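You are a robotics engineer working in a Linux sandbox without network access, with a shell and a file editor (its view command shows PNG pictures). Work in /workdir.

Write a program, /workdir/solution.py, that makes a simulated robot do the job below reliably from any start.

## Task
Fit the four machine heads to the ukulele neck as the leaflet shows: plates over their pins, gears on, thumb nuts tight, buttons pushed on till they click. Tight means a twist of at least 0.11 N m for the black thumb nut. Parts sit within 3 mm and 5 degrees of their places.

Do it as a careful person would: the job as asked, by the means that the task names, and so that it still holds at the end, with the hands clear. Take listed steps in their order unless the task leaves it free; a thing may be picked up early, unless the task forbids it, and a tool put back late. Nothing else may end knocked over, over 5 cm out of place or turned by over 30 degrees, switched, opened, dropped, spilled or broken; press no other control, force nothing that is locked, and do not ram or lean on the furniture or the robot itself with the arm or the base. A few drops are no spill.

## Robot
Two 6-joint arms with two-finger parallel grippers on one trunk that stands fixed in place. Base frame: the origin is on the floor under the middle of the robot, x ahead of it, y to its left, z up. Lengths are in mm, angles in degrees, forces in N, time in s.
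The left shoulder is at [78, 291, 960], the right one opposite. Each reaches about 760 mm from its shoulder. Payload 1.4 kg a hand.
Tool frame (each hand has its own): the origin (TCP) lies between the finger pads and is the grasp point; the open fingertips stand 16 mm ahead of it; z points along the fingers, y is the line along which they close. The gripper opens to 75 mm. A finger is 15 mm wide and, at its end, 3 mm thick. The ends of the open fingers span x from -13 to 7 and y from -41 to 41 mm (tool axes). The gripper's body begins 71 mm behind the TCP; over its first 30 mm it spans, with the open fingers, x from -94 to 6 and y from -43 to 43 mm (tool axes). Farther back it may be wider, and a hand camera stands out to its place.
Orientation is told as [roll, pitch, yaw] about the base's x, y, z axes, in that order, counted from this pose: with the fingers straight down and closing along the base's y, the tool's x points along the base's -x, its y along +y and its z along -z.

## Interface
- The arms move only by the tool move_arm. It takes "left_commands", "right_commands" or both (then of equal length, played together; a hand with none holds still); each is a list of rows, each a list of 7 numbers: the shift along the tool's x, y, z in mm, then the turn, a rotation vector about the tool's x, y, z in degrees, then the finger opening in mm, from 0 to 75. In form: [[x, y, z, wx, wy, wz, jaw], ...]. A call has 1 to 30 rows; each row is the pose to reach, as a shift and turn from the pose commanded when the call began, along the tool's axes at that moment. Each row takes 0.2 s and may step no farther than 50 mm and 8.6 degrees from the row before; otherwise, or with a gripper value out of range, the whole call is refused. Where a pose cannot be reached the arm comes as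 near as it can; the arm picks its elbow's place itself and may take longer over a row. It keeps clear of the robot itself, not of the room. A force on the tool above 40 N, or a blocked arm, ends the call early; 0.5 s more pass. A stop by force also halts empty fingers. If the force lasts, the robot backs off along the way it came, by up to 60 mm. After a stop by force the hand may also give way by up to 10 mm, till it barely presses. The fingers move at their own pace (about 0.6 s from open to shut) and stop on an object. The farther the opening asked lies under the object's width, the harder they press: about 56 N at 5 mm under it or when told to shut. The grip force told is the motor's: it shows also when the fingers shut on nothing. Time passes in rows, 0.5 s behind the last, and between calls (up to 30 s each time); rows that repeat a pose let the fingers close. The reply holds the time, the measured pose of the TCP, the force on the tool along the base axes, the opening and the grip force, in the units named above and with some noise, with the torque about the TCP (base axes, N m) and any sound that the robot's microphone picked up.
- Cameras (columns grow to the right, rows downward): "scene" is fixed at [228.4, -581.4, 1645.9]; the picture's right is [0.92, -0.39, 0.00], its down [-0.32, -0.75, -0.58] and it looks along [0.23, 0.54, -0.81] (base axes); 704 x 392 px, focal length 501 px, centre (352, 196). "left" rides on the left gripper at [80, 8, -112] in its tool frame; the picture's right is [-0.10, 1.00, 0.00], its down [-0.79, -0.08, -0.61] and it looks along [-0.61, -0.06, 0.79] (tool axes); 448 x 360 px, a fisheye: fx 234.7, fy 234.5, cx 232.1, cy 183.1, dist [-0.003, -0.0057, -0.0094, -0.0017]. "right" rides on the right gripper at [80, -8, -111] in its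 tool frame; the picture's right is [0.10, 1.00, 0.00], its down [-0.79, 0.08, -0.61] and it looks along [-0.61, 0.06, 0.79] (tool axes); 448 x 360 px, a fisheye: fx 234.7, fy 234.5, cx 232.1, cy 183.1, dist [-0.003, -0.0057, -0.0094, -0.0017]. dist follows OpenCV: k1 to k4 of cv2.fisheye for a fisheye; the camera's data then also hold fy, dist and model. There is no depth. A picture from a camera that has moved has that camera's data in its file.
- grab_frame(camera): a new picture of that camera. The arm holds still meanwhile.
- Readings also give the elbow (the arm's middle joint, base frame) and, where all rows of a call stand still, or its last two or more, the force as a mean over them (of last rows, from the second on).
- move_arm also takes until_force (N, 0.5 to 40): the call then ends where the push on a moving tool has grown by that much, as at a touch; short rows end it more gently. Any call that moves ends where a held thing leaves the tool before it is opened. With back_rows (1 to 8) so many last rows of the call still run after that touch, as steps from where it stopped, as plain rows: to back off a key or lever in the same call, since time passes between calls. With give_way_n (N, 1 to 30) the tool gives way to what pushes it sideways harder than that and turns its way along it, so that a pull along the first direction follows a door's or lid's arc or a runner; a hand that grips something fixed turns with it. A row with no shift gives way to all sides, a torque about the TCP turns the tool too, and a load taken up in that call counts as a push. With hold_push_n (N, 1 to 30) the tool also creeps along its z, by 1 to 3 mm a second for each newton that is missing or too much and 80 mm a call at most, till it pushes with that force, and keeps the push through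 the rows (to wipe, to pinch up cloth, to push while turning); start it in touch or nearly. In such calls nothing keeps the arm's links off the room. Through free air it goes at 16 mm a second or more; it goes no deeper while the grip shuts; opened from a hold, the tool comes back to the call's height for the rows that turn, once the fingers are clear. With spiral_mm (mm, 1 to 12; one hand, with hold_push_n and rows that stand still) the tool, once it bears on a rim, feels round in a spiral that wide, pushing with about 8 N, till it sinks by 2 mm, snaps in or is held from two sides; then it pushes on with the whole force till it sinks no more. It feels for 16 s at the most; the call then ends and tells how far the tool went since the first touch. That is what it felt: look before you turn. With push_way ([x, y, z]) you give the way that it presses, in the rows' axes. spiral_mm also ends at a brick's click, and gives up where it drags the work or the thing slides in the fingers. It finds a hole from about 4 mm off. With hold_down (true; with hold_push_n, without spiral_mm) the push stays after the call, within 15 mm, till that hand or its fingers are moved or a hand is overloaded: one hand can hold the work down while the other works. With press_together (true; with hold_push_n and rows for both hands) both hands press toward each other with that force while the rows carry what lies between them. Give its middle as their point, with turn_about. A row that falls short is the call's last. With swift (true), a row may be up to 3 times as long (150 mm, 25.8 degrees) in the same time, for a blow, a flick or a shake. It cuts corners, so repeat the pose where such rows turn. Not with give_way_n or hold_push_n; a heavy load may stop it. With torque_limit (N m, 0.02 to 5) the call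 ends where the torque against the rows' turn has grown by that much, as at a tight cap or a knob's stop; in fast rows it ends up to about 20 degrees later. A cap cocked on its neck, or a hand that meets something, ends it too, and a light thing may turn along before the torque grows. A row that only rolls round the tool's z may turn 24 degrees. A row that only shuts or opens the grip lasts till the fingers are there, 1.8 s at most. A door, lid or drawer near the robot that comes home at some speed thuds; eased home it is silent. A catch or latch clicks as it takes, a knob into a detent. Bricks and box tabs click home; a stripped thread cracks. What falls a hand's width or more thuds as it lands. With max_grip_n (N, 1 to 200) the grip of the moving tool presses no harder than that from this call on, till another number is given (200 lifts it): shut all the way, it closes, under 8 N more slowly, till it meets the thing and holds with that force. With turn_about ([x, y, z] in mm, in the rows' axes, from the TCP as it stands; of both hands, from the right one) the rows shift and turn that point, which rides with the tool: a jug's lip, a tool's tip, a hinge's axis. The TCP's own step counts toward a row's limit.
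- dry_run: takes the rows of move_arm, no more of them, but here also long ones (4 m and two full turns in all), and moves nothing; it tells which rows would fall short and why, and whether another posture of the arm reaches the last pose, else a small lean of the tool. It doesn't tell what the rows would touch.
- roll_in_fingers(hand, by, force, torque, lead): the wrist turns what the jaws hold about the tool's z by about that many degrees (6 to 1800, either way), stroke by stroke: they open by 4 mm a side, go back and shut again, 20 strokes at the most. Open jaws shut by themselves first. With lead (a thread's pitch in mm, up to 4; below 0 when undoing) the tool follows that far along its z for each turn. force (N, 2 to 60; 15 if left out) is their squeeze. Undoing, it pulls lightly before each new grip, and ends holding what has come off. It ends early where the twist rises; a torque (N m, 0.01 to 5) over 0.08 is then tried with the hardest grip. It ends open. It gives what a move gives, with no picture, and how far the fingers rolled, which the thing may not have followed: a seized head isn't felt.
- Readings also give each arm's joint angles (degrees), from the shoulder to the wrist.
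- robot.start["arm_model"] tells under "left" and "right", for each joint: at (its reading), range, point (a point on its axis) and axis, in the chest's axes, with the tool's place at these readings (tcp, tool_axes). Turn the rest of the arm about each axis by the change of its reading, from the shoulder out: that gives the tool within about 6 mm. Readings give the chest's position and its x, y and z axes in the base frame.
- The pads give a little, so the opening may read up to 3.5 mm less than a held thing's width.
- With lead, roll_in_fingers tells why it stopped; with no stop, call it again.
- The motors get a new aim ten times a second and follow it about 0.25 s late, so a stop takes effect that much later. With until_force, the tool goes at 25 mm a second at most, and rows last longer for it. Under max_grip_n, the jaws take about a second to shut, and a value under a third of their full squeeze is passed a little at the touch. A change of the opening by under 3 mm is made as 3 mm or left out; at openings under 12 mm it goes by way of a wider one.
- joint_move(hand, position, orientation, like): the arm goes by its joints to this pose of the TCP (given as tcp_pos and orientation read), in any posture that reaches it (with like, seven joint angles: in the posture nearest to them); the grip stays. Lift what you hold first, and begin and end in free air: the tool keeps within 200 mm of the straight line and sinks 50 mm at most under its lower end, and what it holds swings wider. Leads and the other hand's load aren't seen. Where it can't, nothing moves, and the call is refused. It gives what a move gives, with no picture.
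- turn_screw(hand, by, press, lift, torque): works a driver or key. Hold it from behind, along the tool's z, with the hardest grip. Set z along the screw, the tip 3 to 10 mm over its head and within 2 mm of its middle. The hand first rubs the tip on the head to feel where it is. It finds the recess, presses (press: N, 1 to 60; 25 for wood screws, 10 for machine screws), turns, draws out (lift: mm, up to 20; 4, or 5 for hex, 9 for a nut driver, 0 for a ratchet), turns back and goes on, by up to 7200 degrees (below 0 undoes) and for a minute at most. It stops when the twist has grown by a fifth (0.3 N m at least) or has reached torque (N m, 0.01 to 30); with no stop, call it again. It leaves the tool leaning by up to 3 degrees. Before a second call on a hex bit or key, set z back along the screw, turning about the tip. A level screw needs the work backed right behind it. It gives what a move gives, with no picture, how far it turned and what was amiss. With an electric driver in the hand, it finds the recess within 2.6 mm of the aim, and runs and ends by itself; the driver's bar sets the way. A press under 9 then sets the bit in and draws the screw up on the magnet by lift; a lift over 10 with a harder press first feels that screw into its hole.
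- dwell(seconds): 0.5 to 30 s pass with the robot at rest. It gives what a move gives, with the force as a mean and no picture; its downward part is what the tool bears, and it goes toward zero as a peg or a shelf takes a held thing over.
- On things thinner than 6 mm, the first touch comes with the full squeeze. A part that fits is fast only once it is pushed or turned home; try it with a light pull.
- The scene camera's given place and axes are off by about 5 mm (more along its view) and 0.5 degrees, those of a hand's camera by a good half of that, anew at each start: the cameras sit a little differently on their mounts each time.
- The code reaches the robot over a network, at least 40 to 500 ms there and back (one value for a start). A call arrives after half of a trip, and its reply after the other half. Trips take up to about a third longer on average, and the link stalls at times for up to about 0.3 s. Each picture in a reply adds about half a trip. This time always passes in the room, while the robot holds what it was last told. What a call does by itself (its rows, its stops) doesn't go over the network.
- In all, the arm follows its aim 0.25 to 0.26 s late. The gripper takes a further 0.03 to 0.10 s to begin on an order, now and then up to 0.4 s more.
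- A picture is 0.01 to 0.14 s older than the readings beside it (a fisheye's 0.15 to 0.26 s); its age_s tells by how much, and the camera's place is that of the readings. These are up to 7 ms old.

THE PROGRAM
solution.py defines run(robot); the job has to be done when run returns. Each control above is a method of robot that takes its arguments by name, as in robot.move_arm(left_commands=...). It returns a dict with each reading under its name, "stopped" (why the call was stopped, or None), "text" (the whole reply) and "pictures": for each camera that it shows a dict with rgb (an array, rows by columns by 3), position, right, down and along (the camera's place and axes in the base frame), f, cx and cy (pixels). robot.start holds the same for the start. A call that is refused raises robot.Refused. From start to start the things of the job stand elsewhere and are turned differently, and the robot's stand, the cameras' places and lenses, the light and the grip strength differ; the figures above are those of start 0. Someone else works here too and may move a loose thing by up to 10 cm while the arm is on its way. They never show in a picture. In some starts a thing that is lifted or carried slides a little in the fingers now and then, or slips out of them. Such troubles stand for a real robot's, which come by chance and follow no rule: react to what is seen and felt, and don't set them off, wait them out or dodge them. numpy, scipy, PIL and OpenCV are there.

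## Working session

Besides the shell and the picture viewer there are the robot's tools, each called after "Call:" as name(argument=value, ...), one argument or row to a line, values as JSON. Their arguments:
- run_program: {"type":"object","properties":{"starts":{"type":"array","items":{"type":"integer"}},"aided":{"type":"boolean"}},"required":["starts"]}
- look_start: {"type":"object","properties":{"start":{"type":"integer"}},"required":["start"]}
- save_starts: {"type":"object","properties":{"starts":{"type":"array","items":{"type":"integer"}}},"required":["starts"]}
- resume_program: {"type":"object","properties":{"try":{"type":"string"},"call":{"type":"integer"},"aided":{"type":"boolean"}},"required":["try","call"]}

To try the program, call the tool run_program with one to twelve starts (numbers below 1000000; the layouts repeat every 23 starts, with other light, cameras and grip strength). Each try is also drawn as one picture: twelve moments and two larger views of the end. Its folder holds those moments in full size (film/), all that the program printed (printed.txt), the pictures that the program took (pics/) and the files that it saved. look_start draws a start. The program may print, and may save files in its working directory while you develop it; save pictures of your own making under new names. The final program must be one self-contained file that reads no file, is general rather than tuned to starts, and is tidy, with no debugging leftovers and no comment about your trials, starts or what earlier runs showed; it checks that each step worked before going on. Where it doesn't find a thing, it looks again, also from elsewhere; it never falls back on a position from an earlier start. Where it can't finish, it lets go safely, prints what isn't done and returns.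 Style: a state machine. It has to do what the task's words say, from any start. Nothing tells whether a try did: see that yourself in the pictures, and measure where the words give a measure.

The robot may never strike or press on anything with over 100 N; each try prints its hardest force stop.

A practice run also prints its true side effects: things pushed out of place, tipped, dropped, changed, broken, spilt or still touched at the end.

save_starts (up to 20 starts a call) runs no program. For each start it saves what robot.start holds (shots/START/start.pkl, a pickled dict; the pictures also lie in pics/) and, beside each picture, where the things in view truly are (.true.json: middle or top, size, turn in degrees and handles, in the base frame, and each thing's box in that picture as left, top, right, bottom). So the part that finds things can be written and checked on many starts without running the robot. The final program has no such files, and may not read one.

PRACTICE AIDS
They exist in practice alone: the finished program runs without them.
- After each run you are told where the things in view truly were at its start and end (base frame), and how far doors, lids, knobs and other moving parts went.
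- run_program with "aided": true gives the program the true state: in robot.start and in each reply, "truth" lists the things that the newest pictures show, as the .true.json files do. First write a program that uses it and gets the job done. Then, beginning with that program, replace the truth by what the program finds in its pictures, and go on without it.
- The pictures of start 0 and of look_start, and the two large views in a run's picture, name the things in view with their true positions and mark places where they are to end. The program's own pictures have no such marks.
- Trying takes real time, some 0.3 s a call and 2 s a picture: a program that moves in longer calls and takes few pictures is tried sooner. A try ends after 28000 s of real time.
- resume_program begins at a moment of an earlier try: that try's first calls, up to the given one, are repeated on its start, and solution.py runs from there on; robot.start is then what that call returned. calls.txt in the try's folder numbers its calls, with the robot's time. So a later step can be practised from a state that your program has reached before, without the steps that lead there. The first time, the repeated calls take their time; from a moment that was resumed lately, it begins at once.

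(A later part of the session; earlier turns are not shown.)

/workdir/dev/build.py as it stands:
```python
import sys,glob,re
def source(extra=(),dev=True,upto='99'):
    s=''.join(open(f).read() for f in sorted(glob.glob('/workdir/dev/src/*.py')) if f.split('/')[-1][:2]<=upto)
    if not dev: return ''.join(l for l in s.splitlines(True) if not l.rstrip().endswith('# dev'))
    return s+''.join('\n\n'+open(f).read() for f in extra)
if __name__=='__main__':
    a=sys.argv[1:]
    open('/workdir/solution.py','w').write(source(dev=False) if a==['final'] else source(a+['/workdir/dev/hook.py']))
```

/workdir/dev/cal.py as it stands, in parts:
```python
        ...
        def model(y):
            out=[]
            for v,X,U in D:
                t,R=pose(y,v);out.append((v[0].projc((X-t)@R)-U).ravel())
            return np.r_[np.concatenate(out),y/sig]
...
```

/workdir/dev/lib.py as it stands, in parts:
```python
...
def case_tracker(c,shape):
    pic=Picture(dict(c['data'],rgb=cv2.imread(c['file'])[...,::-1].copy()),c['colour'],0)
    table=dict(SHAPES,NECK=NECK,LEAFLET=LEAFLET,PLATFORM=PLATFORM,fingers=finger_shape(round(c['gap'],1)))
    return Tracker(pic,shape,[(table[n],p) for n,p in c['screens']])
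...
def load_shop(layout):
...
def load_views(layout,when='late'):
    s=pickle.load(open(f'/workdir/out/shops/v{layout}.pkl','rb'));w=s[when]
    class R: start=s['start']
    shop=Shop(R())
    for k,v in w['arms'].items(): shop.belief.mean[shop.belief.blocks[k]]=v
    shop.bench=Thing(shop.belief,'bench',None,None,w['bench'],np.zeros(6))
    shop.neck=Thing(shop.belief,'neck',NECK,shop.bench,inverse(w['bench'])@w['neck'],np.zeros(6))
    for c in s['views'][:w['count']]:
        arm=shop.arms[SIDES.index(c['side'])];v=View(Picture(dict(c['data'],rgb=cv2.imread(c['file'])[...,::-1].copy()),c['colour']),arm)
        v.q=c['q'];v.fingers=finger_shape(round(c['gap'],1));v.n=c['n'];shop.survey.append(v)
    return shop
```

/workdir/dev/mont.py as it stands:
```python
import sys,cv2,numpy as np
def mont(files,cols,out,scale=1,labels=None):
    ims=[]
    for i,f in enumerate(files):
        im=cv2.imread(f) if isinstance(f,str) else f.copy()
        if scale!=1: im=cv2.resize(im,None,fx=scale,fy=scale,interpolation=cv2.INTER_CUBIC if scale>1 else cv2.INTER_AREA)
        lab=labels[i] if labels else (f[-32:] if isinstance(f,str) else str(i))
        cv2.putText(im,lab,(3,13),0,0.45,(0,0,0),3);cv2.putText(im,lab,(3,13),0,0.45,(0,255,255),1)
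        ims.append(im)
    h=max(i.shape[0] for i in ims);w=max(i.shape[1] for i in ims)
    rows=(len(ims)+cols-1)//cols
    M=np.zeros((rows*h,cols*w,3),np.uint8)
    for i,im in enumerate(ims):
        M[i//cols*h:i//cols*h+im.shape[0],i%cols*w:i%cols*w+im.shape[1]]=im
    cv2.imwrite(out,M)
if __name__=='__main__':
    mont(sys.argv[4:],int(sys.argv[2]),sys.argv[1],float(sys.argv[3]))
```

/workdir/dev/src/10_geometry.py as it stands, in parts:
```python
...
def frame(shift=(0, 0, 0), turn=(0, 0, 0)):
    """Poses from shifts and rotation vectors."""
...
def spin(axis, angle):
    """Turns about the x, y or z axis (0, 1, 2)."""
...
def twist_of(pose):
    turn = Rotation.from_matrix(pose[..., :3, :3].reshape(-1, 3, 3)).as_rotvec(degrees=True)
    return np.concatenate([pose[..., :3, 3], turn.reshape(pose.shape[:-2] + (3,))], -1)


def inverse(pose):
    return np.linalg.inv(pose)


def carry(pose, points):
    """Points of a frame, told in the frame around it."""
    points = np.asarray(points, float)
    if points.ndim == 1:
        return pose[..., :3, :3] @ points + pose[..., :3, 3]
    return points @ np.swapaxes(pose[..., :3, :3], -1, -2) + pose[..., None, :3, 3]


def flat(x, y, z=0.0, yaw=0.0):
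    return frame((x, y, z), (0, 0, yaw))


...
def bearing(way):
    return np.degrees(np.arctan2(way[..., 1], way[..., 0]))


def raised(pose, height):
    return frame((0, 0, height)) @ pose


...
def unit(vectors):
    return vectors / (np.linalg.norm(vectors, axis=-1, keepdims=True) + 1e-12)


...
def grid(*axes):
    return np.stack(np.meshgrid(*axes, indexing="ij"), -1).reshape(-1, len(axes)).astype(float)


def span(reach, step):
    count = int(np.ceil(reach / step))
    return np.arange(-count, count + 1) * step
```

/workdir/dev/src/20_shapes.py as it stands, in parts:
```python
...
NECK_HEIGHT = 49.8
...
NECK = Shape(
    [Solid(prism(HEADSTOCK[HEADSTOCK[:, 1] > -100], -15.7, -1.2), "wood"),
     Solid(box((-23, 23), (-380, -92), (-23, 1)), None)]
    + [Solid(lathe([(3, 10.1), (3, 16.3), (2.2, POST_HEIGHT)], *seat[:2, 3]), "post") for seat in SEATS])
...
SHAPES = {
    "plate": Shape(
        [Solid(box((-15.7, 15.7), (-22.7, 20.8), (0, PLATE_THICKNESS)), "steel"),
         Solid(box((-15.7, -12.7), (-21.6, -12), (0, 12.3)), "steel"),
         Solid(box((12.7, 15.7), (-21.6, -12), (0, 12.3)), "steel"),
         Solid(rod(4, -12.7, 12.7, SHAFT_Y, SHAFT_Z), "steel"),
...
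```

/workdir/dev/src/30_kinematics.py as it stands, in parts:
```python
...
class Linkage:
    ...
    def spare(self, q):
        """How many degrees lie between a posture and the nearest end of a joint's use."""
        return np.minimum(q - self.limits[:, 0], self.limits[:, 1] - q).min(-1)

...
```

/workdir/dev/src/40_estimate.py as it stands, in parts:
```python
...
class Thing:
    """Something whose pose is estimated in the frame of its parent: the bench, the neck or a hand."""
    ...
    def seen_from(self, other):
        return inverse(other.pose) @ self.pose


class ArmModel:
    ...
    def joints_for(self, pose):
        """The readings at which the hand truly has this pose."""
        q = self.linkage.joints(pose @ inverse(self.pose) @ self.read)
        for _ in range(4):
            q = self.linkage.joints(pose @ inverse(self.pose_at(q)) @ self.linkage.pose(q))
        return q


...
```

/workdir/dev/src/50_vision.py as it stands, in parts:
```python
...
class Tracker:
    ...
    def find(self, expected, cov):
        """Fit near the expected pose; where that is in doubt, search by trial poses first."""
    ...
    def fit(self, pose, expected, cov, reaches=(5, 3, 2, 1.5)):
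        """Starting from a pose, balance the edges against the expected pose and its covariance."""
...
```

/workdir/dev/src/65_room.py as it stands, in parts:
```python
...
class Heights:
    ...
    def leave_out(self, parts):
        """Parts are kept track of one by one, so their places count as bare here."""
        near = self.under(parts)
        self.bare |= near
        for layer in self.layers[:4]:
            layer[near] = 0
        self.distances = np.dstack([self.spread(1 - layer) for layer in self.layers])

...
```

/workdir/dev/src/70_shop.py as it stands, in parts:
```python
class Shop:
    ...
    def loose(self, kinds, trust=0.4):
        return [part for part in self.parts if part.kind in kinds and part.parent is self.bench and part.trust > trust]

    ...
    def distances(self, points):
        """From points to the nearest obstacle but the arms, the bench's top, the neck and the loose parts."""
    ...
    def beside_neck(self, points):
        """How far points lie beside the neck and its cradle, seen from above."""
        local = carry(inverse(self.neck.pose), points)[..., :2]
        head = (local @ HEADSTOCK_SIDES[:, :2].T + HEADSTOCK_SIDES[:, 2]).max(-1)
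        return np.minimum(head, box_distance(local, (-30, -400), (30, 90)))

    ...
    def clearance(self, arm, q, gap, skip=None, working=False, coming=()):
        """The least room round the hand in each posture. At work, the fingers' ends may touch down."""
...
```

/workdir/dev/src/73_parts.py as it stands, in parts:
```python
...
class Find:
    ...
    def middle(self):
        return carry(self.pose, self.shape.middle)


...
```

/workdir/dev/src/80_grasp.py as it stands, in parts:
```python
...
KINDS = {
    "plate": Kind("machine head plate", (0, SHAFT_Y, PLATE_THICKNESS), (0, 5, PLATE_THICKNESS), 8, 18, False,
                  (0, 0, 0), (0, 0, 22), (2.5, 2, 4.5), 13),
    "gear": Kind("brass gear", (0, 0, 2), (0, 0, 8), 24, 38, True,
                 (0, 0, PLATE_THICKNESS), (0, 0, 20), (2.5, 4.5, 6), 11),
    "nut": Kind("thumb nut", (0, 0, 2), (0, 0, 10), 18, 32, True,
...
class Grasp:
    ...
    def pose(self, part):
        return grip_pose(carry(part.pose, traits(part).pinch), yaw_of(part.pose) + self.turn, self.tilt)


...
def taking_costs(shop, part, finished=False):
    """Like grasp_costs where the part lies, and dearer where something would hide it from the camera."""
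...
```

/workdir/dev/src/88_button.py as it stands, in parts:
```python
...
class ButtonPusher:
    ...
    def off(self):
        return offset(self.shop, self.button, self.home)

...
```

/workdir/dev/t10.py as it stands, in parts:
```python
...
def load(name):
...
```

View /workdir/runs/030_start46/film.png

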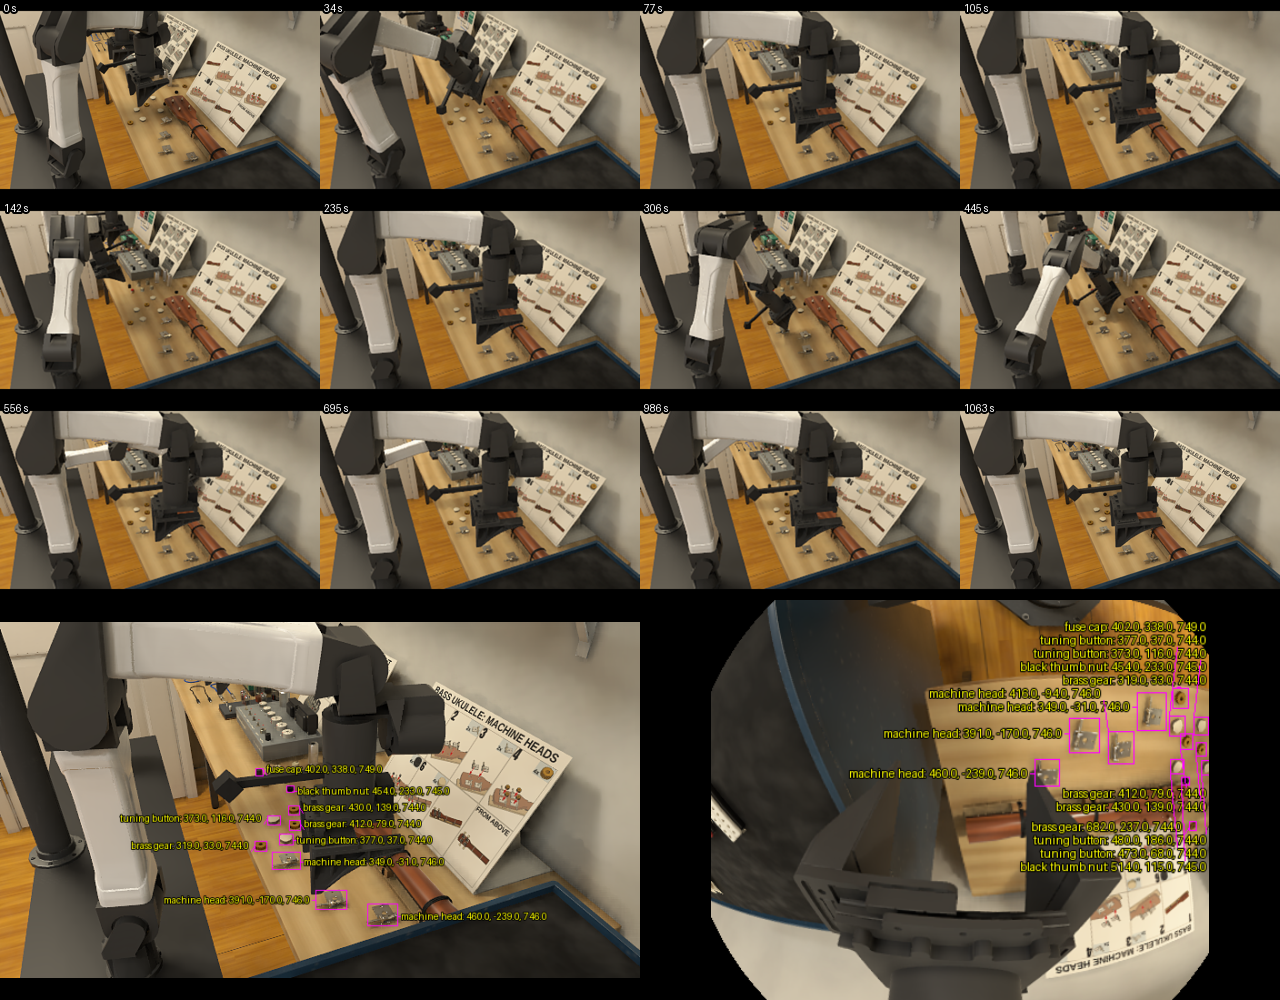

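```bash
cd /workdir; sed -i "s/v.n=c\['n'\];/v.n=c['n'];v.anchored=True;/" dev/lib.py; cat > dev/t12.py <<'E'
"what a hand can do at cramped nuts"
from lib import *
def tight(shop):
    for p in sorted(shop.loose(['nut']),key=lambda p:-p.trust)[:4]:
        if p.trust>.75 and taking_costs(shop,p,shop.beside_neck(p.middle)<70).min()>14: yield p
for L in map(int,sys.argv[1:]):
    shop=load_shop(L)
    if L==0:
        p=Thing(shop.belief,'nut',SHAPES['nut'],shop.bench,shop.neck.seen_from(shop.bench)@flat(53,17,-NECK_HEIGHT),np.zeros(6));p.trust=.8;shop.parts.append(p)
    shop.heights.leave_out(shop.loose(KINDS,.6))
    for p in tight(shop):
        loc=carry(inverse(shop.neck.pose),p.middle)
        print(f'L{L}',p.middle[:2].round(),'local',loc[:2].round(),'beside',shop.beside_neck(p.middle).round(),'other',shop.distances(p.middle[None]).round(),'plain',taking_costs(shop,p).min().round(), 'leaflet x',shop.leaflet.seen_from(shop.neck)[0,3].round())
        for arm in shop.arms:
            o=grid(np.arange(-40,76,4),span(60,5),span(110,10))
            H=spin(2,bearing(p.middle-arm.linkage.foot))@spin(1,180-o[:,0])@spin(0,o[:,1])@spin(2,o[:,2])
            out=[]
            for most in (3,15,25):
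                k=np.abs(H[:,2,1])<np.sin(np.radians(most));h=H[k]
                side=unit(np.cross(h[:,:3,1],(0,0,1.)));side*=np.sign((side*h[:,:3,0]).sum(1))[:,None]
                best=(-99,)
                for s in (-7,-3.5,0,3.5,7):
                    G=frame(p.pose[:3,3]+s*side)@h@frame((-1.3,0,-15.5))
                    tips=carry(G,grid((6.7,-4),(-15,15),[17.6]));G[:,2,3]+=p.pose[2,3]+.3-tips[...,2].min(1)
                    q=arm.model.joints_for(G);fit=arm.linkage.spare(q)>3
                    if fit.any():
                        room=np.minimum(shop.clearance(arm,q[fit],26,p,True),shop.clearance(arm,arm.model.joints_for(raised(G[fit],30)),26,p,True))
                        i=room.argmax();best=max(best,(round(float(room[i]),1),s,o[k][fit][i].astype(int).tolist()))
                out.append((most,best))
            print('   ',arm.side,out)
E
python3 dev/t12.py 0 2 4 5 6 8 9 10 11 > out/a.txt 2>&1 & python3 dev/t12.py 1 3 7 12 13 14 15 16 17 18 19 20 21 22 > out/b.txt 2>&1; wait; cat out/a.txt out/b.txt
```

```text
Traceback (most recent call last):
  File "/workdir/dev/t12.py", line 11, in <module>
    for p in tight(shop):
             ~~~~~^^^^^^
  File "/workdir/dev/t12.py", line 5, in tight
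    if p.trust>.75 and taking_costs(shop,p,shop.beside_neck(p.middle)<70).min()>14: yield p
                       ~~~~~~~~~~~~^^^^^^^^^^^^^^^^^^^^^^^^^^^^^^^^^^^^^^
  File "solution.py", line 1659, in taking_costs
    kind, costs = traits(part), grasp_costs(shop, part, part.pose[None], finished=finished)
                                ~~~~~~~~~~~^^^^^^^^^^^^^^^^^^^^^^^^^^^^^^^^^^^^^^^^^^^^^^^^
  File "solution.py", line 1644, in grasp_costs
    kind, coming = traits(part), ("plate", part.kind) * finished
                                 ~~~~~~~~~~~~~~~~~~~~~^~~~~~~~~~
TypeError: can't multiply sequence by non-int of type 'numpy.bool'
Traceback (most recent call last):
  File "/workdir/dev/t12.py", line 11, in <module>
    for p in tight(shop):
             ~~~~~^^^^^^
  File "/workdir/dev/t12.py", line 5, in tight
    if p.trust>.75 and taking_costs(shop,p,shop.beside_neck(p.middle)<70).min()>14: yield p
                       ~~~~~~~~~~~~^^^^^^^^^^^^^^^^^^^^^^^^^^^^^^^^^^^^^^
  File "solution.py", line 1659, in taking_costs
    kind, costs = traits(part), grasp_costs(shop, part, part.pose[None], finished=finished)
                                ~~~~~~~~~~~^^^^^^^^^^^^^^^^^^^^^^^^^^^^^^^^^^^^^^^^^^^^^^^^
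  File "solution.py", line 1644, in grasp_costs
    kind, coming = traits(part), ("plate", part.kind) * finished
                                 ~~~~~~~~~~~~~~~~~~~~~^~~~~~~~~~
TypeError: can't multiply sequence by non-int of type 'numpy.bool'
```

```bash
cd /workdir; sed -i "s/shop.beside_neck(p.middle)<70)/bool(shop.beside_neck(p.middle)<70))/" dev/t12.py; python3 dev/t12.py 0 2 4 5 6 8 9 10 11 > out/a.txt 2>&1 & python3 dev/t12.py 1 3 7 12 13 14 15 16 17 18 19 20 21 22 > out/b.txt 2>&1; wait; cat out/a.txt out/b.txt
```

```text
L0 [592.  35.] local [53. 17.] beside 8.0 other [41.] plain inf leaflet x 99.0
    left [(3, (-11.5, -7, [24, -15, -30])), (15, (-4.4, -7, [24, 0, -30])), (25, (-4.4, -7, [24, 0, -30]))]
    right [(3, (-15.5, -7, [36, 15, 20])), (15, (-13.3, -7, [32, 10, 40])), (25, (-9.9, -7, [36, -10, 30]))]
L4 [203. 246.] local [-243.  236.] beside 253.0 other [98.] plain 16.0 leaflet x 101.0
    left [(3, (9.8, 3.5, [-8, 30, -80])), (15, (20.7, 3.5, [-8, 45, 80])), (25, (27.0, -3.5, [-24, 0, -90]))]
    right [(3, (9.6, -7, [12, -30, 110])), (15, (18.8, 7, [28, -30, -20])), (25, (25.2, 7, [24, -30, -10]))]
L5 [551. 244.] local [ 11. 285.] beside 192.0 other [16.] plain inf leaflet x 104.0
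    left [(3, (6.0, 7, [44, -25, -20])), (15, (10.7, 7, [40, -25, -10])), (25, (11.1, 7, [40, -30, -10]))]
    right [(3, (-34.8, 7, [64, -5, 0])), (15, (-17.6, 7, [60, -5, -20])), (25, (-10.9, 7, [60, -5, -30]))]
L5 [609. -59.] local [ 69. -19.] beside 24.0 other [32.] plain inf leaflet x 104.0
    left [(3, (-12.4, -7, [40, -5, -10])), (15, (-5.7, -7, [40, 0, -20])), (25, (-3.0, -7, [40, 5, -30]))]
    right [(3, (-3.7, -7, [28, 10, 20])), (15, (5.3, -7, [28, -5, 20])), (25, (7.1, -7, [32, -15, 20]))]
L10 [463. -85.] local [-41. -96.] beside 11.0 other [101.] plain inf leaflet x 71.0
    left [(3, (9.8, 7, [32, -35, -40])), (15, (11.2, 7, [32, -35, -30])), (25, (11.2, 7, [32, -35, -30]))]
    right [(3, (7.9, 7, [40, 15, 20])), (15, (11.0, 7, [44, 15, 20])), (25, (11.6, 7, [48, 10, 30]))]
L12 [539. -72.] local [ 57. -31.] beside 12.0 other [42.] plain inf leaflet x 99.0
    left [(3, (-8.0, -7, [28, -10, -20])), (15, (-4.0, -7, [28, 0, -30])), (25, (-1.0, -7, [28, 10, -40]))]
    right [(3, (4.1, -7, [12, 5, 30])), (15, (5.4, -7, [12, 0, 30])), (25, (5.4, -7, [12, 0, 30]))]
L13 [510. -50.] local [ 62. -59.] beside 19.0 other [35.] plain 14.0 leaflet x 100.0
    left [(3, (5.9, -7, [20, -5, -20])), (15, (8.9, -7, [20, 0, -30])), (25, (8.9, -7, [20, 0, -30]))]
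    right [(3, (10.0, -7, [12, 10, 40])), (15, (12.5, -7, [16, 5, 40])), (25, (12.5, -7, [16, 5, 40]))]
L17 [484. -26.] local [-70.  22.] beside 24.0 other [57.] plain 5.0 leaflet x 73.0
    left [(3, (20.0, 7, [40, -20, -20])), (15, (22.5, 7, [36, -25, -10])), (25, (23.1, 7, [36, -30, -10]))]
    right [(3, (19.1, 7, [36, 25, 30])), (15, (22.1, 7, [40, 20, 40])), (25, (22.8, 7, [40, 20, 50]))]
L20 [763. 132.] local [227. 180.] beside 204.0 other [66.] plain inf leaflet x 90.0
    left [(3, (-12.6, 7, [56, -5, 0])), (15, (-7.2, 7, [56, -5, -20])), (25, (1.9, 7, [56, 0, -30]))]
    right [(3, (-99,)), (15, (-99,)), (25, (-99,))]
L21 [ 487. -119.] local [-52. -77.] beside 15.0 other [83.] plain 7.0 leaflet x 98.0
    left [(3, (13.1, 7, [28, -35, -50])), (15, (16.1, 7, [32, -35, -60])), (25, (17.5, 7, [32, -35, -70]))]
    right [(3, (13.3, 7, [44, 0, 0])), (15, (17.1, 7, [44, 5, -10])), (25, (17.1, 7, [44, 5, -10]))]
```

```bash
cd /workdir; for r in 030_start46 030_start51 030_start58; do grep -A3 "STATE slide_out" runs/$r/notes.txt | grep "see neck" | head -5 | sed -E 's/ t=[0-9]+\]/]/; s/ +/ /g' | cut -c1-100; done; cat dev/w.py; SOL=030_start46 python3 dev/cases.py > /dev/null 2>&1; ls out/cases | tail -3
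```

```text
[94] see neck ok sup 0.87 n 103 sur 0.9 [ 0.25 0.34 -0.61 -0.04 -0.11 -0.02]
[97] see neck ok sup 0.94 n 86 sur 0.9 [-0.69 1.12 -0.06 0.12 0.06 0.12]
[104] see neck ok sup 0.89 n 107 sur 0.9 [ 0.41 -0.42 -0.26 -0.11 -0.16 0.03]
[154] see neck ok sup 0.60 n 183 sur 1.3 [ 0.69 -0.24 1.03 -0.15 -0. -0.17]
[233] see neck ok sup 0.78 n 78 sur 1.3 [-1.48 0.06 -1.35 0.07 0.22 -0.07]
[58] see neck ok sup 0.71 n 131 sur 1.6 [-1.04 0.05 0.15 0.08 -0.53 0.24]
[60] see neck ok sup 0.96 n 216 sur 1.6 [0.03 0.3 0.57 0.12 0.16 0.21]
[75] see neck ok sup 0.63 n 130 sur 1.0 [-0.39 0. 0.05 -0.02 -0.14 0.15]
[116] see neck ok sup 0.88 n 67 sur 1.7 [-2.29 2. -0.17 0.03 0.13 0.09]
[162] see neck ok sup 0.77 n 100 sur 1.1 [-0.74 -0.2 -0.15 -0.05 -0.22 -0. ]
[88] see neck ok sup 0.98 n 154 sur 2.0 [ 0.02 -0.36 -0.05 0.15 -0.4 0.27]
[90] see neck ok sup 0.97 n 217 sur 0.5 [ 0.27 0.16 0.22 -0.02 -0.1 0.02]
[104] see neck NO sup 0.31 n 137 sur 0.5 [-0.34 0.08 -0.13 -0.1 0.02 0.01]
[151] see neck ok sup 1.00 n 150 sur 1.6 [-0.3 0.42 0.36 0.14 -0.15 0.32]
[182] see neck ok sup 1.00 n 121 sur 1.0 [ 0.26 -0.08 -0.68 -0.03 -0.02 -0.11]
"python3 dev/w.py RUN:call:kind[:half][:e] ... draws the sighting (or with e the expected pose)"
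from lib import *
ims=[]
for a in sys.argv[1:]:
    run,call,kind,*rest=a.split(':');half=int(rest[0]) if rest and rest[0] else None
    cs=[c for c in cases('*'+run) if (c['kind']==kind or kind=='shaft' and c['shaft'])]
    c=min(cs,key=lambda c:abs(c['call']-int(call)))
    shape=NECK if kind=='neck' else (TIPPED_SHAPES if c.get('tipped') else LYING_SHAPES if c['where']=='bench' else SEATED_SHAPES if c['where']=='neck' else LIFTED_SHAPES).get(kind,SHAPES.get(kind))
    t=case_tracker(c,shape)
    ims.append(label(show(t,c['expected' if 'e' in rest else 'pose'],380,half,'n' not in rest),f"{run} {c['call']} {kind} {c['where']} {c['support']:.2f}"))
sheet(ims,4)
029_start37.pkl
029_start41.pkl
030_start46.pkl
```

```bash
cd /workdir; SOL=029_start23 python3 dev/w.py 029_start23:109:neck:200 029_start23:117:neck:200 029_start23:123:neck:200 029_start23:137:neck:200 2>&1 | tail -3
```

```text
(no output)
```

View /workdir/out/m.png

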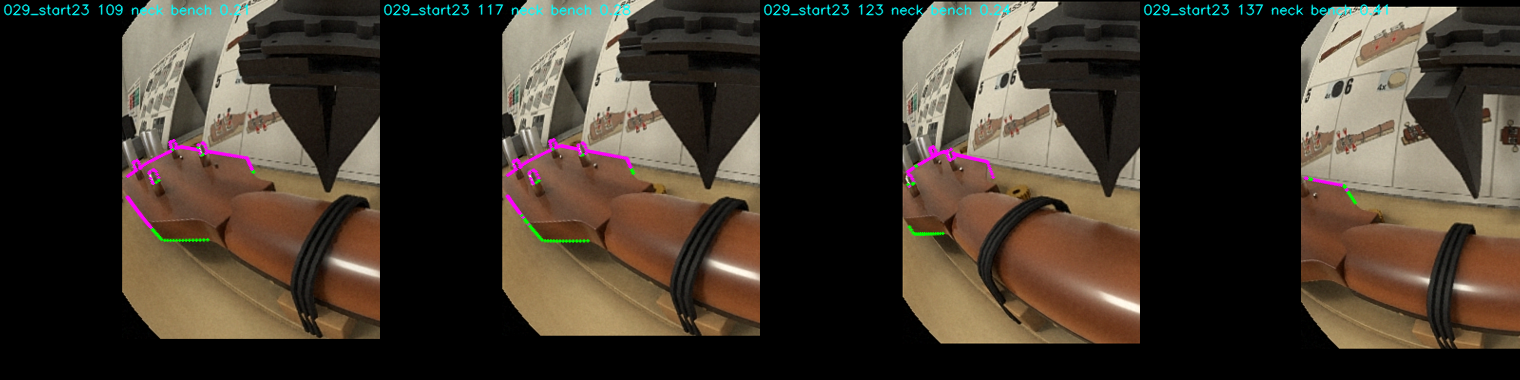

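```bash
cd /workdir; cat dev/src/40_estimate.py; sed -n 95,232p dev/src/50_vision.py
```

```text
# ---------------------------------------------------------------------------------- estimation

class Filter:
    """A Kalman filter over named blocks. A pose is any function of a batch of states."""

    def __init__(self):
        self.mean, self.cov, self.blocks = np.zeros(0), np.zeros((0, 0)), {}

    def reset(self, name, sigma):
        """Give a block, new or old, the mean zero and its own doubt."""
        if name not in self.blocks:
            self.blocks[name] = slice(len(self.mean), len(self.mean) + len(sigma))
            self.mean, self.cov = np.pad(self.mean, (0, len(sigma))), np.pad(self.cov, (0, len(sigma)))
        self.fade(name, np.zeros(len(sigma)), sigma)

    def fade(self, name, keep, sigma):
        block = self.blocks[name]
        self.mean[block] *= keep
        self.cov[block] *= keep[:, None]
        self.cov[:, block] *= keep
        self.loosen(name, np.sqrt(1 - keep ** 2) * sigma)

    def loosen(self, name, sigma):
        block = self.blocks[name]
        self.cov[block, block] += np.diag(np.square(sigma))

    def tie(self, name, slope):
        """Replace a block by a linear function of the state's error."""
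        block = self.blocks[name]
        change = np.eye(len(self.mean))
        change[block] = slope
        self.cov = change @ self.cov @ change.T
        self.mean[block] = 0

    def linearise(self, function, state=None):
        """A pose and the slope of its own twist over the state."""
        state = self.mean if state is None else state
        poses = function(state + np.vstack([0 * state, 1e-3 * np.eye(len(state))]))
        return poses[0], twist_of(inverse(poses[0]) @ poses[1:]).T / 1e-3

    def update(self, function, seen, information, pull):
        """Take in a cost of t'(information)t + 2 pull't on the twist t from the seen pose."""
        state = self.mean
        for _ in range(3):
            pose, slope = self.linearise(function, state)
            off = twist_of(inverse(seen) @ pose) + slope @ (self.mean - state)
            cross = self.cov @ slope.T
            gain = cross @ inverse(np.eye(6) + information @ slope @ cross)
            state = self.mean - gain @ (information @ off + pull)
        cov = self.cov - gain @ information @ cross.T
        self.mean, self.cov = state, (cov + cov.T) / 2


class Thing:
    """Something whose pose is estimated in the frame of its parent: the bench, the neck or a hand."""

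    def __init__(self, belief, kind, shape, parent, local, sigma):
        self.belief, self.kind, self.shape = belief, kind, shape
        self.trust, self.is_shy, self.balks = 1.0, False, 0
        self.put(parent, local, sigma)

    def put(self, parent, local, sigma):
        self.parent, self.local = parent, local
        self.belief.reset(self, sigma)

    def hand_over(self, parent):
        local, slope = self.belief.linearise(lambda x: inverse(parent.poses(x)) @ self.poses(x))
        self.parent, self.local = parent, local
        self.belief.tie(self, slope)

    def poses(self, x):
        own = self.local @ twisted(x[..., self.belief.blocks[self]])
        return own if self.parent is None else self.parent.poses(x) @ own

    @property
    def pose(self):
        return self.poses(self.belief.mean)

    @property
    def middle(self):
        return carry(self.pose, self.shape.middle)

    @property
    def is_tipped(self):
        return self.shape in TIPPED_SHAPES.values()

    def seen_from(self, other):
        return inverse(other.pose) @ self.pose


class ArmModel:
    """Where a hand and its camera truly are, given the motors' readings."""

    DOUBTS = {
        "zero": [1.5, 2, 2, 2.5, 2.5, 2.5],
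        "gain": [0.3, 0.3, 0.3, 0.3, 0.3, 0.3],
        "sag": [0, 0.6, 0.6, 1, 1, 0],
        "foot": [3, 3, 3, 0.3, 0.3, 0.3],
        "wrist": [3, 3, 3, 1, 1, 1],
        "camera": [2.5, 2.5, 2.5, 0.4, 0.4, 0.4],
        "drift": [0.08, 0.1, 0.1, 0.15, 0.15, 0.15],
        "play": [0.08, 0.03, 0.03, 0.06, 0.08, 0.12],
    }
    MIDDLE = np.array([0, 45, 80, 45, 90, 0])
    BENDING = 0.055

    def __init__(self, belief, start, side):
        self.belief, self.side = belief, side
        self.linkage = Linkage(start, side)
        self.read = read_pose(start, side)
        self.q, self.lag = self.linkage.joints(self.read), np.zeros(6)
        self.mount = inverse(self.read) @ camera_pose(start["pictures"][side])
        self.forget()

    def forget(self):
        for name, sigma in self.DOUBTS.items():
            self.belief.reset((self.side, name), np.array(sigma))

    def note(self, reply, aim):
        """Take new readings. Links bend under a load; errors that no formula holds fade as the joints move."""
        self.read = read_pose(reply, self.side)
        q = self.linkage.joints(self.read)
        self.lag = self.linkage.joints(aim) - q
        q = q - self.BENDING * (self.lag - np.clip(self.lag, -0.4, 0.4))
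        moved = np.abs(q - self.q)
        self.q = q
        self.belief.fade((self.side, "drift"), np.full(6, np.exp(-moved.max() / 40)), self.DOUBTS["drift"])
        self.belief.fade((self.side, "play"), np.exp(-(moved / 0.25) ** 2), self.DOUBTS["play"])

    def block(self, x, name):
        return x[..., self.belief.blocks[self.side, name]]

    def true_poses(self, x, q):
        error = (self.block(x, "zero") + self.block(x, "drift") + self.block(x, "play")
                 + self.block(x, "gain") * (q - self.MIDDLE) / 60 + self.block(x, "sag") * self.linkage.leverage(q))
        foot = frame(self.linkage.foot)
        return (foot @ twisted(self.block(x, "foot")) @ inverse(foot)
                @ self.linkage.pose(q + error) @ twisted(self.block(x, "wrist")))

    def poses(self, x):
        return self.true_poses(x, self.q)

    def camera_poses(self, x, q):
        return self.true_poses(x, q) @ self.mount @ twisted(self.block(x, "camera"))

    @property
    def pose(self):
        return self.poses(self.belief.mean)

    def pose_at(self, q):
        return self.true_poses(self.belief.mean, q)

    def joints_for(self, pose):
        """The readings at which the hand truly has this pose."""
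        q = self.linkage.joints(pose @ inverse(self.pose) @ self.read)
        for _ in range(4):
            q = self.linkage.joints(pose @ inverse(self.pose_at(q)) @ self.linkage.pose(q))
        return q


def read_pose(reply, side):
    pose = np.eye(4)
    pose[:3, :3] = Rotation.from_euler("xyz", reply[side + "_orientation"], degrees=True).as_matrix()
    pose[:3, 3] = reply[side + "_tcp_pos"]
    return pose @ spin(1, 180)


def camera_pose(data):
    pose = np.eye(4)
    pose[:3, :3] = Rotation.from_matrix(np.array([data["right"], data["down"], data["along"]]).T).as_matrix()
    pose[:3, 3] = data["position"]
    return pose
        offsets = (pixels - self.centre) / self.focus
        radius = angle = np.linalg.norm(offsets, axis=-1, keepdims=True) + 1e-9
        for _ in range(6):
            angle = radius / np.polyval(self.bend, angle ** 2)
        return np.concatenate([offsets * np.sin(angle) / radius, np.cos(angle)], -1)

    def shows(self, pixels):
        """Inside the lens's circle and above the gripper's body."""
        return ((pixels > 4).all(-1) & (pixels[..., 0] < self.size[0] - 5) & (pixels[..., 1] < self.centre[1] + 55)
                & (np.linalg.norm(pixels - self.centre, axis=-1) < 0.94 * self.focus[0]))

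    def edges(self, pixels, normals, materials, reach):
        """Along each normal, the distance to the best edge of that material, and its weight."""
        steps = span(reach + 3, 0.5)
        lines = pixels[:, None] + normals[:, None] * steps[:, None]
        across = (normals[:, ::-1] * (1, -1))[:, None]
        light = sum(sample(self.light, lines + k * across) for k in (-1, 0, 1)) / 3
        slope = np.linalg.norm(light[:, 7:-3] - light[:, 3:-7], axis=2)
        rgb = 255 * (light / 255) ** (1 / 2.2)
        contrast = np.linalg.norm(rgb[:, 7:-3] - rgb[:, 3:-7], axis=2)
        colour = colour_features(rgb) - self.bench_colour
        fits = np.zeros_like(slope)
        for material in set(materials):
            rows = materials == material
            fits[rows] = boundary(material, colour[rows, :-10], colour[rows, 10:])
        steps = steps[5:-5]
        peaks = (slope[:, 1:-1] >= slope[:, :-2]) & (slope[:, 1:-1] > slope[:, 2:])
        merit = peaks * (np.sqrt(contrast) * fits * np.exp(-0.5 * (steps / reach) ** 2))[:, 1:-1]
        rows, best = np.arange(len(pixels)), merit.argmax(1) + 1
        before, top, after = (slope[rows, best + k] for k in (-1, 0, 1))
        distances = steps[best] + np.clip(0.25 * (before - after) / np.minimum(before - 2 * top + after, -1e-6), -0.5, 0.5)
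        return distances, (merit.max(1) > 0) * fits[rows, best] * ramp(contrast[rows, best], 0, 20)


@dataclass
class Sighting:
    """A shape's pose in the camera's frame, what the edges say about it and how many of them agree."""
    pose: np.ndarray
    information: np.ndarray
    pull: np.ndarray
    support: float
    count: int
    snugness: float = 0.0


class Tracker:
    """Fits a shape's outline to a picture. Screens are the (shape, pose) pairs that may hide it."""

    FLOOR = np.diag(np.square([0.12, 0.12, 0.12, 0.12, 0.12, 0.12]))
    BLOOM = 0.25  # how much too wide or narrow an outline may seem, in pixels
    SIZE_DOUBT = 0.25

    def __init__(self, picture, shape, screens):
        self.picture, self.shape = picture, shape
        self.screens = [(screen, inverse(pose)) for screen, pose in screens]

    def outline(self, pose):
        """The visible outline: points, normals and materials."""
        eye = inverse(pose)[:3, 3]
        step = max(np.linalg.norm(eye) / self.picture.focus[0] * 2.5, self.shape.radius / 90)
        points, normals, materials = self.shape.outline(eye, step)
        beside = carry(pose, points + normals * step / 2)
        shown = self.picture.shows(self.picture.project(beside))
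        for screen, into in self.screens:
            shown &= ~screen.hides(into[:3, 3], carry(into, beside - 3.5 * unit(beside)), 1.0)
        return points[shown], normals[shown], materials[shown]

    def pixels(self, pose, points, normals):
        pixels = self.picture.project(carry(pose, points))
        return pixels, unit(self.picture.project(carry(pose, points + 0.1 * normals)) - pixels)

    def scores(self, pose, twists, width=2.5):
        """How well the outline at a pose, moved by each twist, lies between the right colours."""
        points, normals, materials = self.outline(pose)
        if len(points) < 8:
            return np.zeros(len(twists))
        pixels, outward = self.pixels(pose @ twisted(twists), points, normals)
        inner, outer = (sample(self.picture.colour, pixels + way * width * outward) for way in (-1, 1))
        total = sum(boundary(material, inner[:, materials == material], outer[:, materials == material]).sum(1)
                    for material in set(materials))
        return total / len(points)

    def sparse_scores(self, pose, twists):
        """Like scores, for far-flung twists of a big flat shape: sums up what shows of its outline."""
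        points, normals, materials = self.shape.outline(inverse(pose)[:3, 3], 25)
        pixels, outward = self.pixels(pose @ twisted(twists), points, normals)
        inner, outer = (sample(self.picture.colour, pixels + way * 4 * outward) for way in (-1, 1))
        return (boundary(materials[0], inner, outer) * self.picture.shows(pixels)).sum(1)

    def find(self, expected, cov):
        """Fit near the expected pose; where that is in doubt, search by trial poses first."""
        random = np.random.default_rng(0)
        points = self.outline(expected)[0][::4]
        if len(points) < 2:
            return self.fit(expected, expected, cov)
        pose, spread, size = expected, cov, self.picture.focus[0] * self.shape.radius / np.linalg.norm(expected[:3, 3])
        for _ in range(4):
            twists = random.multivariate_normal(np.zeros(6), 1.5 * spread, 500, check_valid="ignore")
            moves = self.picture.project(carry(pose @ twisted(twists[:40]), points)) - self.picture.project(carry(pose, points))
            blur = np.sqrt(np.mean(moves ** 2))
            if blur < 1.8:
                break
            best = twists[np.argsort(-self.scores(pose, twists, np.clip(blur / 2, 2, max(2, min(size / 5, 9)))))[:20]]
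            pose, spread = pose @ twisted((best[0] + np.median(best, axis=0)) / 2), np.cov(best.T) * 0.7 + 0.02 * spread
        return self.fit(pose, expected, cov, (5, 3, 2, 1.5) if blur > 1 or pose is not expected else (3, 2, 1.5))

    def fit(self, pose, expected, cov, reaches=(5, 3, 2, 1.5)):
        """Starting from a pose, balance the edges against the expected pose and its covariance."""
        sighting = Sighting(pose, np.zeros((6, 6)), np.zeros(6), 0.0, 0)
        nudges = twisted(0.01 * np.eye(6))
        for reach in reaches:
            points, normals, materials = self.outline(pose)
            if len(points) < 8:
                return Sighting(pose, np.zeros((6, 6)), np.zeros(6), 0.0, len(points))
            pixels, outward = self.pixels(pose, points, normals)
            distances, weights = self.picture.edges(pixels, outward, materials, reach)
            slopes = ((self.picture.project(carry(pose @ nudges, points)) - pixels) * outward).sum(-1).T / 0.01
            slopes = np.c_[slopes, np.ones(len(points))]
            off, step = twist_of(inverse(expected) @ pose), np.zeros(7)
            for _ in range(4):
                misses = slopes @ step - distances
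                trust = weights / (1 + (misses / (0.35 * reach)) ** 2) / 0.6 ** 2
                normal = slopes.T @ (slopes * trust[:, None])
                normal[6, 6] += 1 / self.BLOOM ** 2
                pull = -slopes.T @ (trust * distances)
                share = normal[:6, 6] / normal[6, 6]
                information = normal[:6, :6] - np.outer(share, normal[6, :6])
                reduced = pull[:6] - share * pull[6]
                step[:6] = np.linalg.solve(np.eye(6) + cov @ information, -off - cov @ reduced)
                step[6] = -(pull[6] + normal[6, :6] @ step[:6]) / normal[6, 6]
            pose = pose @ twisted(step[:6])
            ray = np.r_[inverse(pose)[:3, 3], 0, 0, 0] * self.SIZE_DOUBT / self.shape.radius
            soften = inverse(np.eye(6) + information @ (self.FLOOR + np.outer(ray, ray)))
            misses = np.where(weights > 0.3, np.abs(slopes @ step - distances), 9)
            support = (misses < 1.2).sum() / max(((misses < 1.2) | (materials != "post")).sum(), 1)
            sighting = Sighting(pose, soften @ information, soften @ (reduced + information @ step[:6]),
                                support, len(points), np.exp(-(misses / 0.6) ** 2).mean())
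        return sighting
```

```bash
cd /workdir; cat > dev/t13.py <<'E'
from lib import *
n=0
for f in sorted(glob.glob('/workdir/out/cases/0[23][089]_*.pkl')):
    cs=[c for c in pickle.load(open(f,'rb')) if c['kind']=='neck']
    bad=[c for c in cs if c['support']<.55 and c['count']>=60]
    print(f.split('/')[-1],len(cs),len(bad))
    for c in bad[:7]:
        t=case_tracker(c,NECK);e=c['expected'];cov=c['cov']
        cam=inverse(e)[:3,3];out=[]
        for k in (4,16):
            s=t.find(e,cov*k);off=twist_of(inverse(e)@s.pose)
            out.append(f"x{k}: {s.support:.2f} {off[:3].round(1)} {off[3:].round(1)}")
        print('  ',c['call'],f"{c['support']:.2f} n{c['count']} cam",cam.round(),'sd',np.sqrt(np.diag(cov))[:3].round(1),*out)
E
python3 dev/t13.py 2>&1 | sed -E 's/ +/ /g' | cut -c1-190
```

```text
Traceback (most recent call last):
 File "/workdir/dev/t13.py", line 5, in <module>
 bad=[c for c in cs if c['support']<.55 and c['count']>=60]
 ~^^^^^^^^^
KeyError: 'count'
```

```bash
cd /workdir; cat dev/cases.py | cut -c1-260
```

```text
"SOL=RUN python3 dev/cases.py  -> out/cases/RUN.pkl with every sighting of the run, replayed with its own program"
from replay import *
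name=os.environ['SOL'];out=[];names={id(NECK):'NECK',id(LEAFLET):'LEAFLET',id(PLATFORM):'PLATFORM',**{id(v):k for k,v in SHAPES.items()}}
r=Replay(name);lib.note=lambda *a:None
look=Shop.look;take=Shop.take_in;cur={}
def mylook(s,arm):
    cur.update(arm=arm,gap=arm.gap);return look(s,arm)
def mytake(s,tracker,thing,support,count,slack,function):
    e,sl=s.belief.linearise(function);cur.update(expected=e,cov=sl@s.belief.cov@sl.T,slack=slack,thing=thing,shop=s);return take(s,tracker,thing,support,count,slack,function)
def tr(tag,*a):
    if tag!='sight' or cur['thing'] is None: return
    nm,t,g,off,cov,sur,good=a;s=cur['shop'];th=cur['thing'];arm=cur['arm']
    out.append(dict(run=name,call=r.n,kind=th.kind,shifted='*' in nm,good=good,support=g.support,pose=g.pose,expected=cur['expected'],cov=cur['cov'],slack=cur['slack'],
      where='bench' if th.parent is s.bench else 'neck' if th.parent is s.neck else 'hand',file=r.files[r.k-1],data=r.log[r.n-1][2]['pictures'][arm.side],colour=t.picture.bench_colour,gap=cur['gap'],
      screens=[(names.get(id(sh),'fingers'),inverse(p)) for sh,p in t.screens],shaft=False,tipped=th.is_tipped,truth=r.log[r.n-1][2].get('truth'),side=arm.side,q=arm.model.q,hand=arm.pose,camera=arm.model.camera_poses(s.belief.mean,arm.model.q),neck=s.neck.pos
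Shop.look=mylook;Shop.take_in=mytake;lib.trace=tr
try: lib.run(r)
except End as e: print('replay',e,r.n,len(r.log))
os.makedirs('out/cases',exist_ok=True);pickle.dump(out,open(f'out/cases/{name}.pkl','wb'));print(name,len(out))
```

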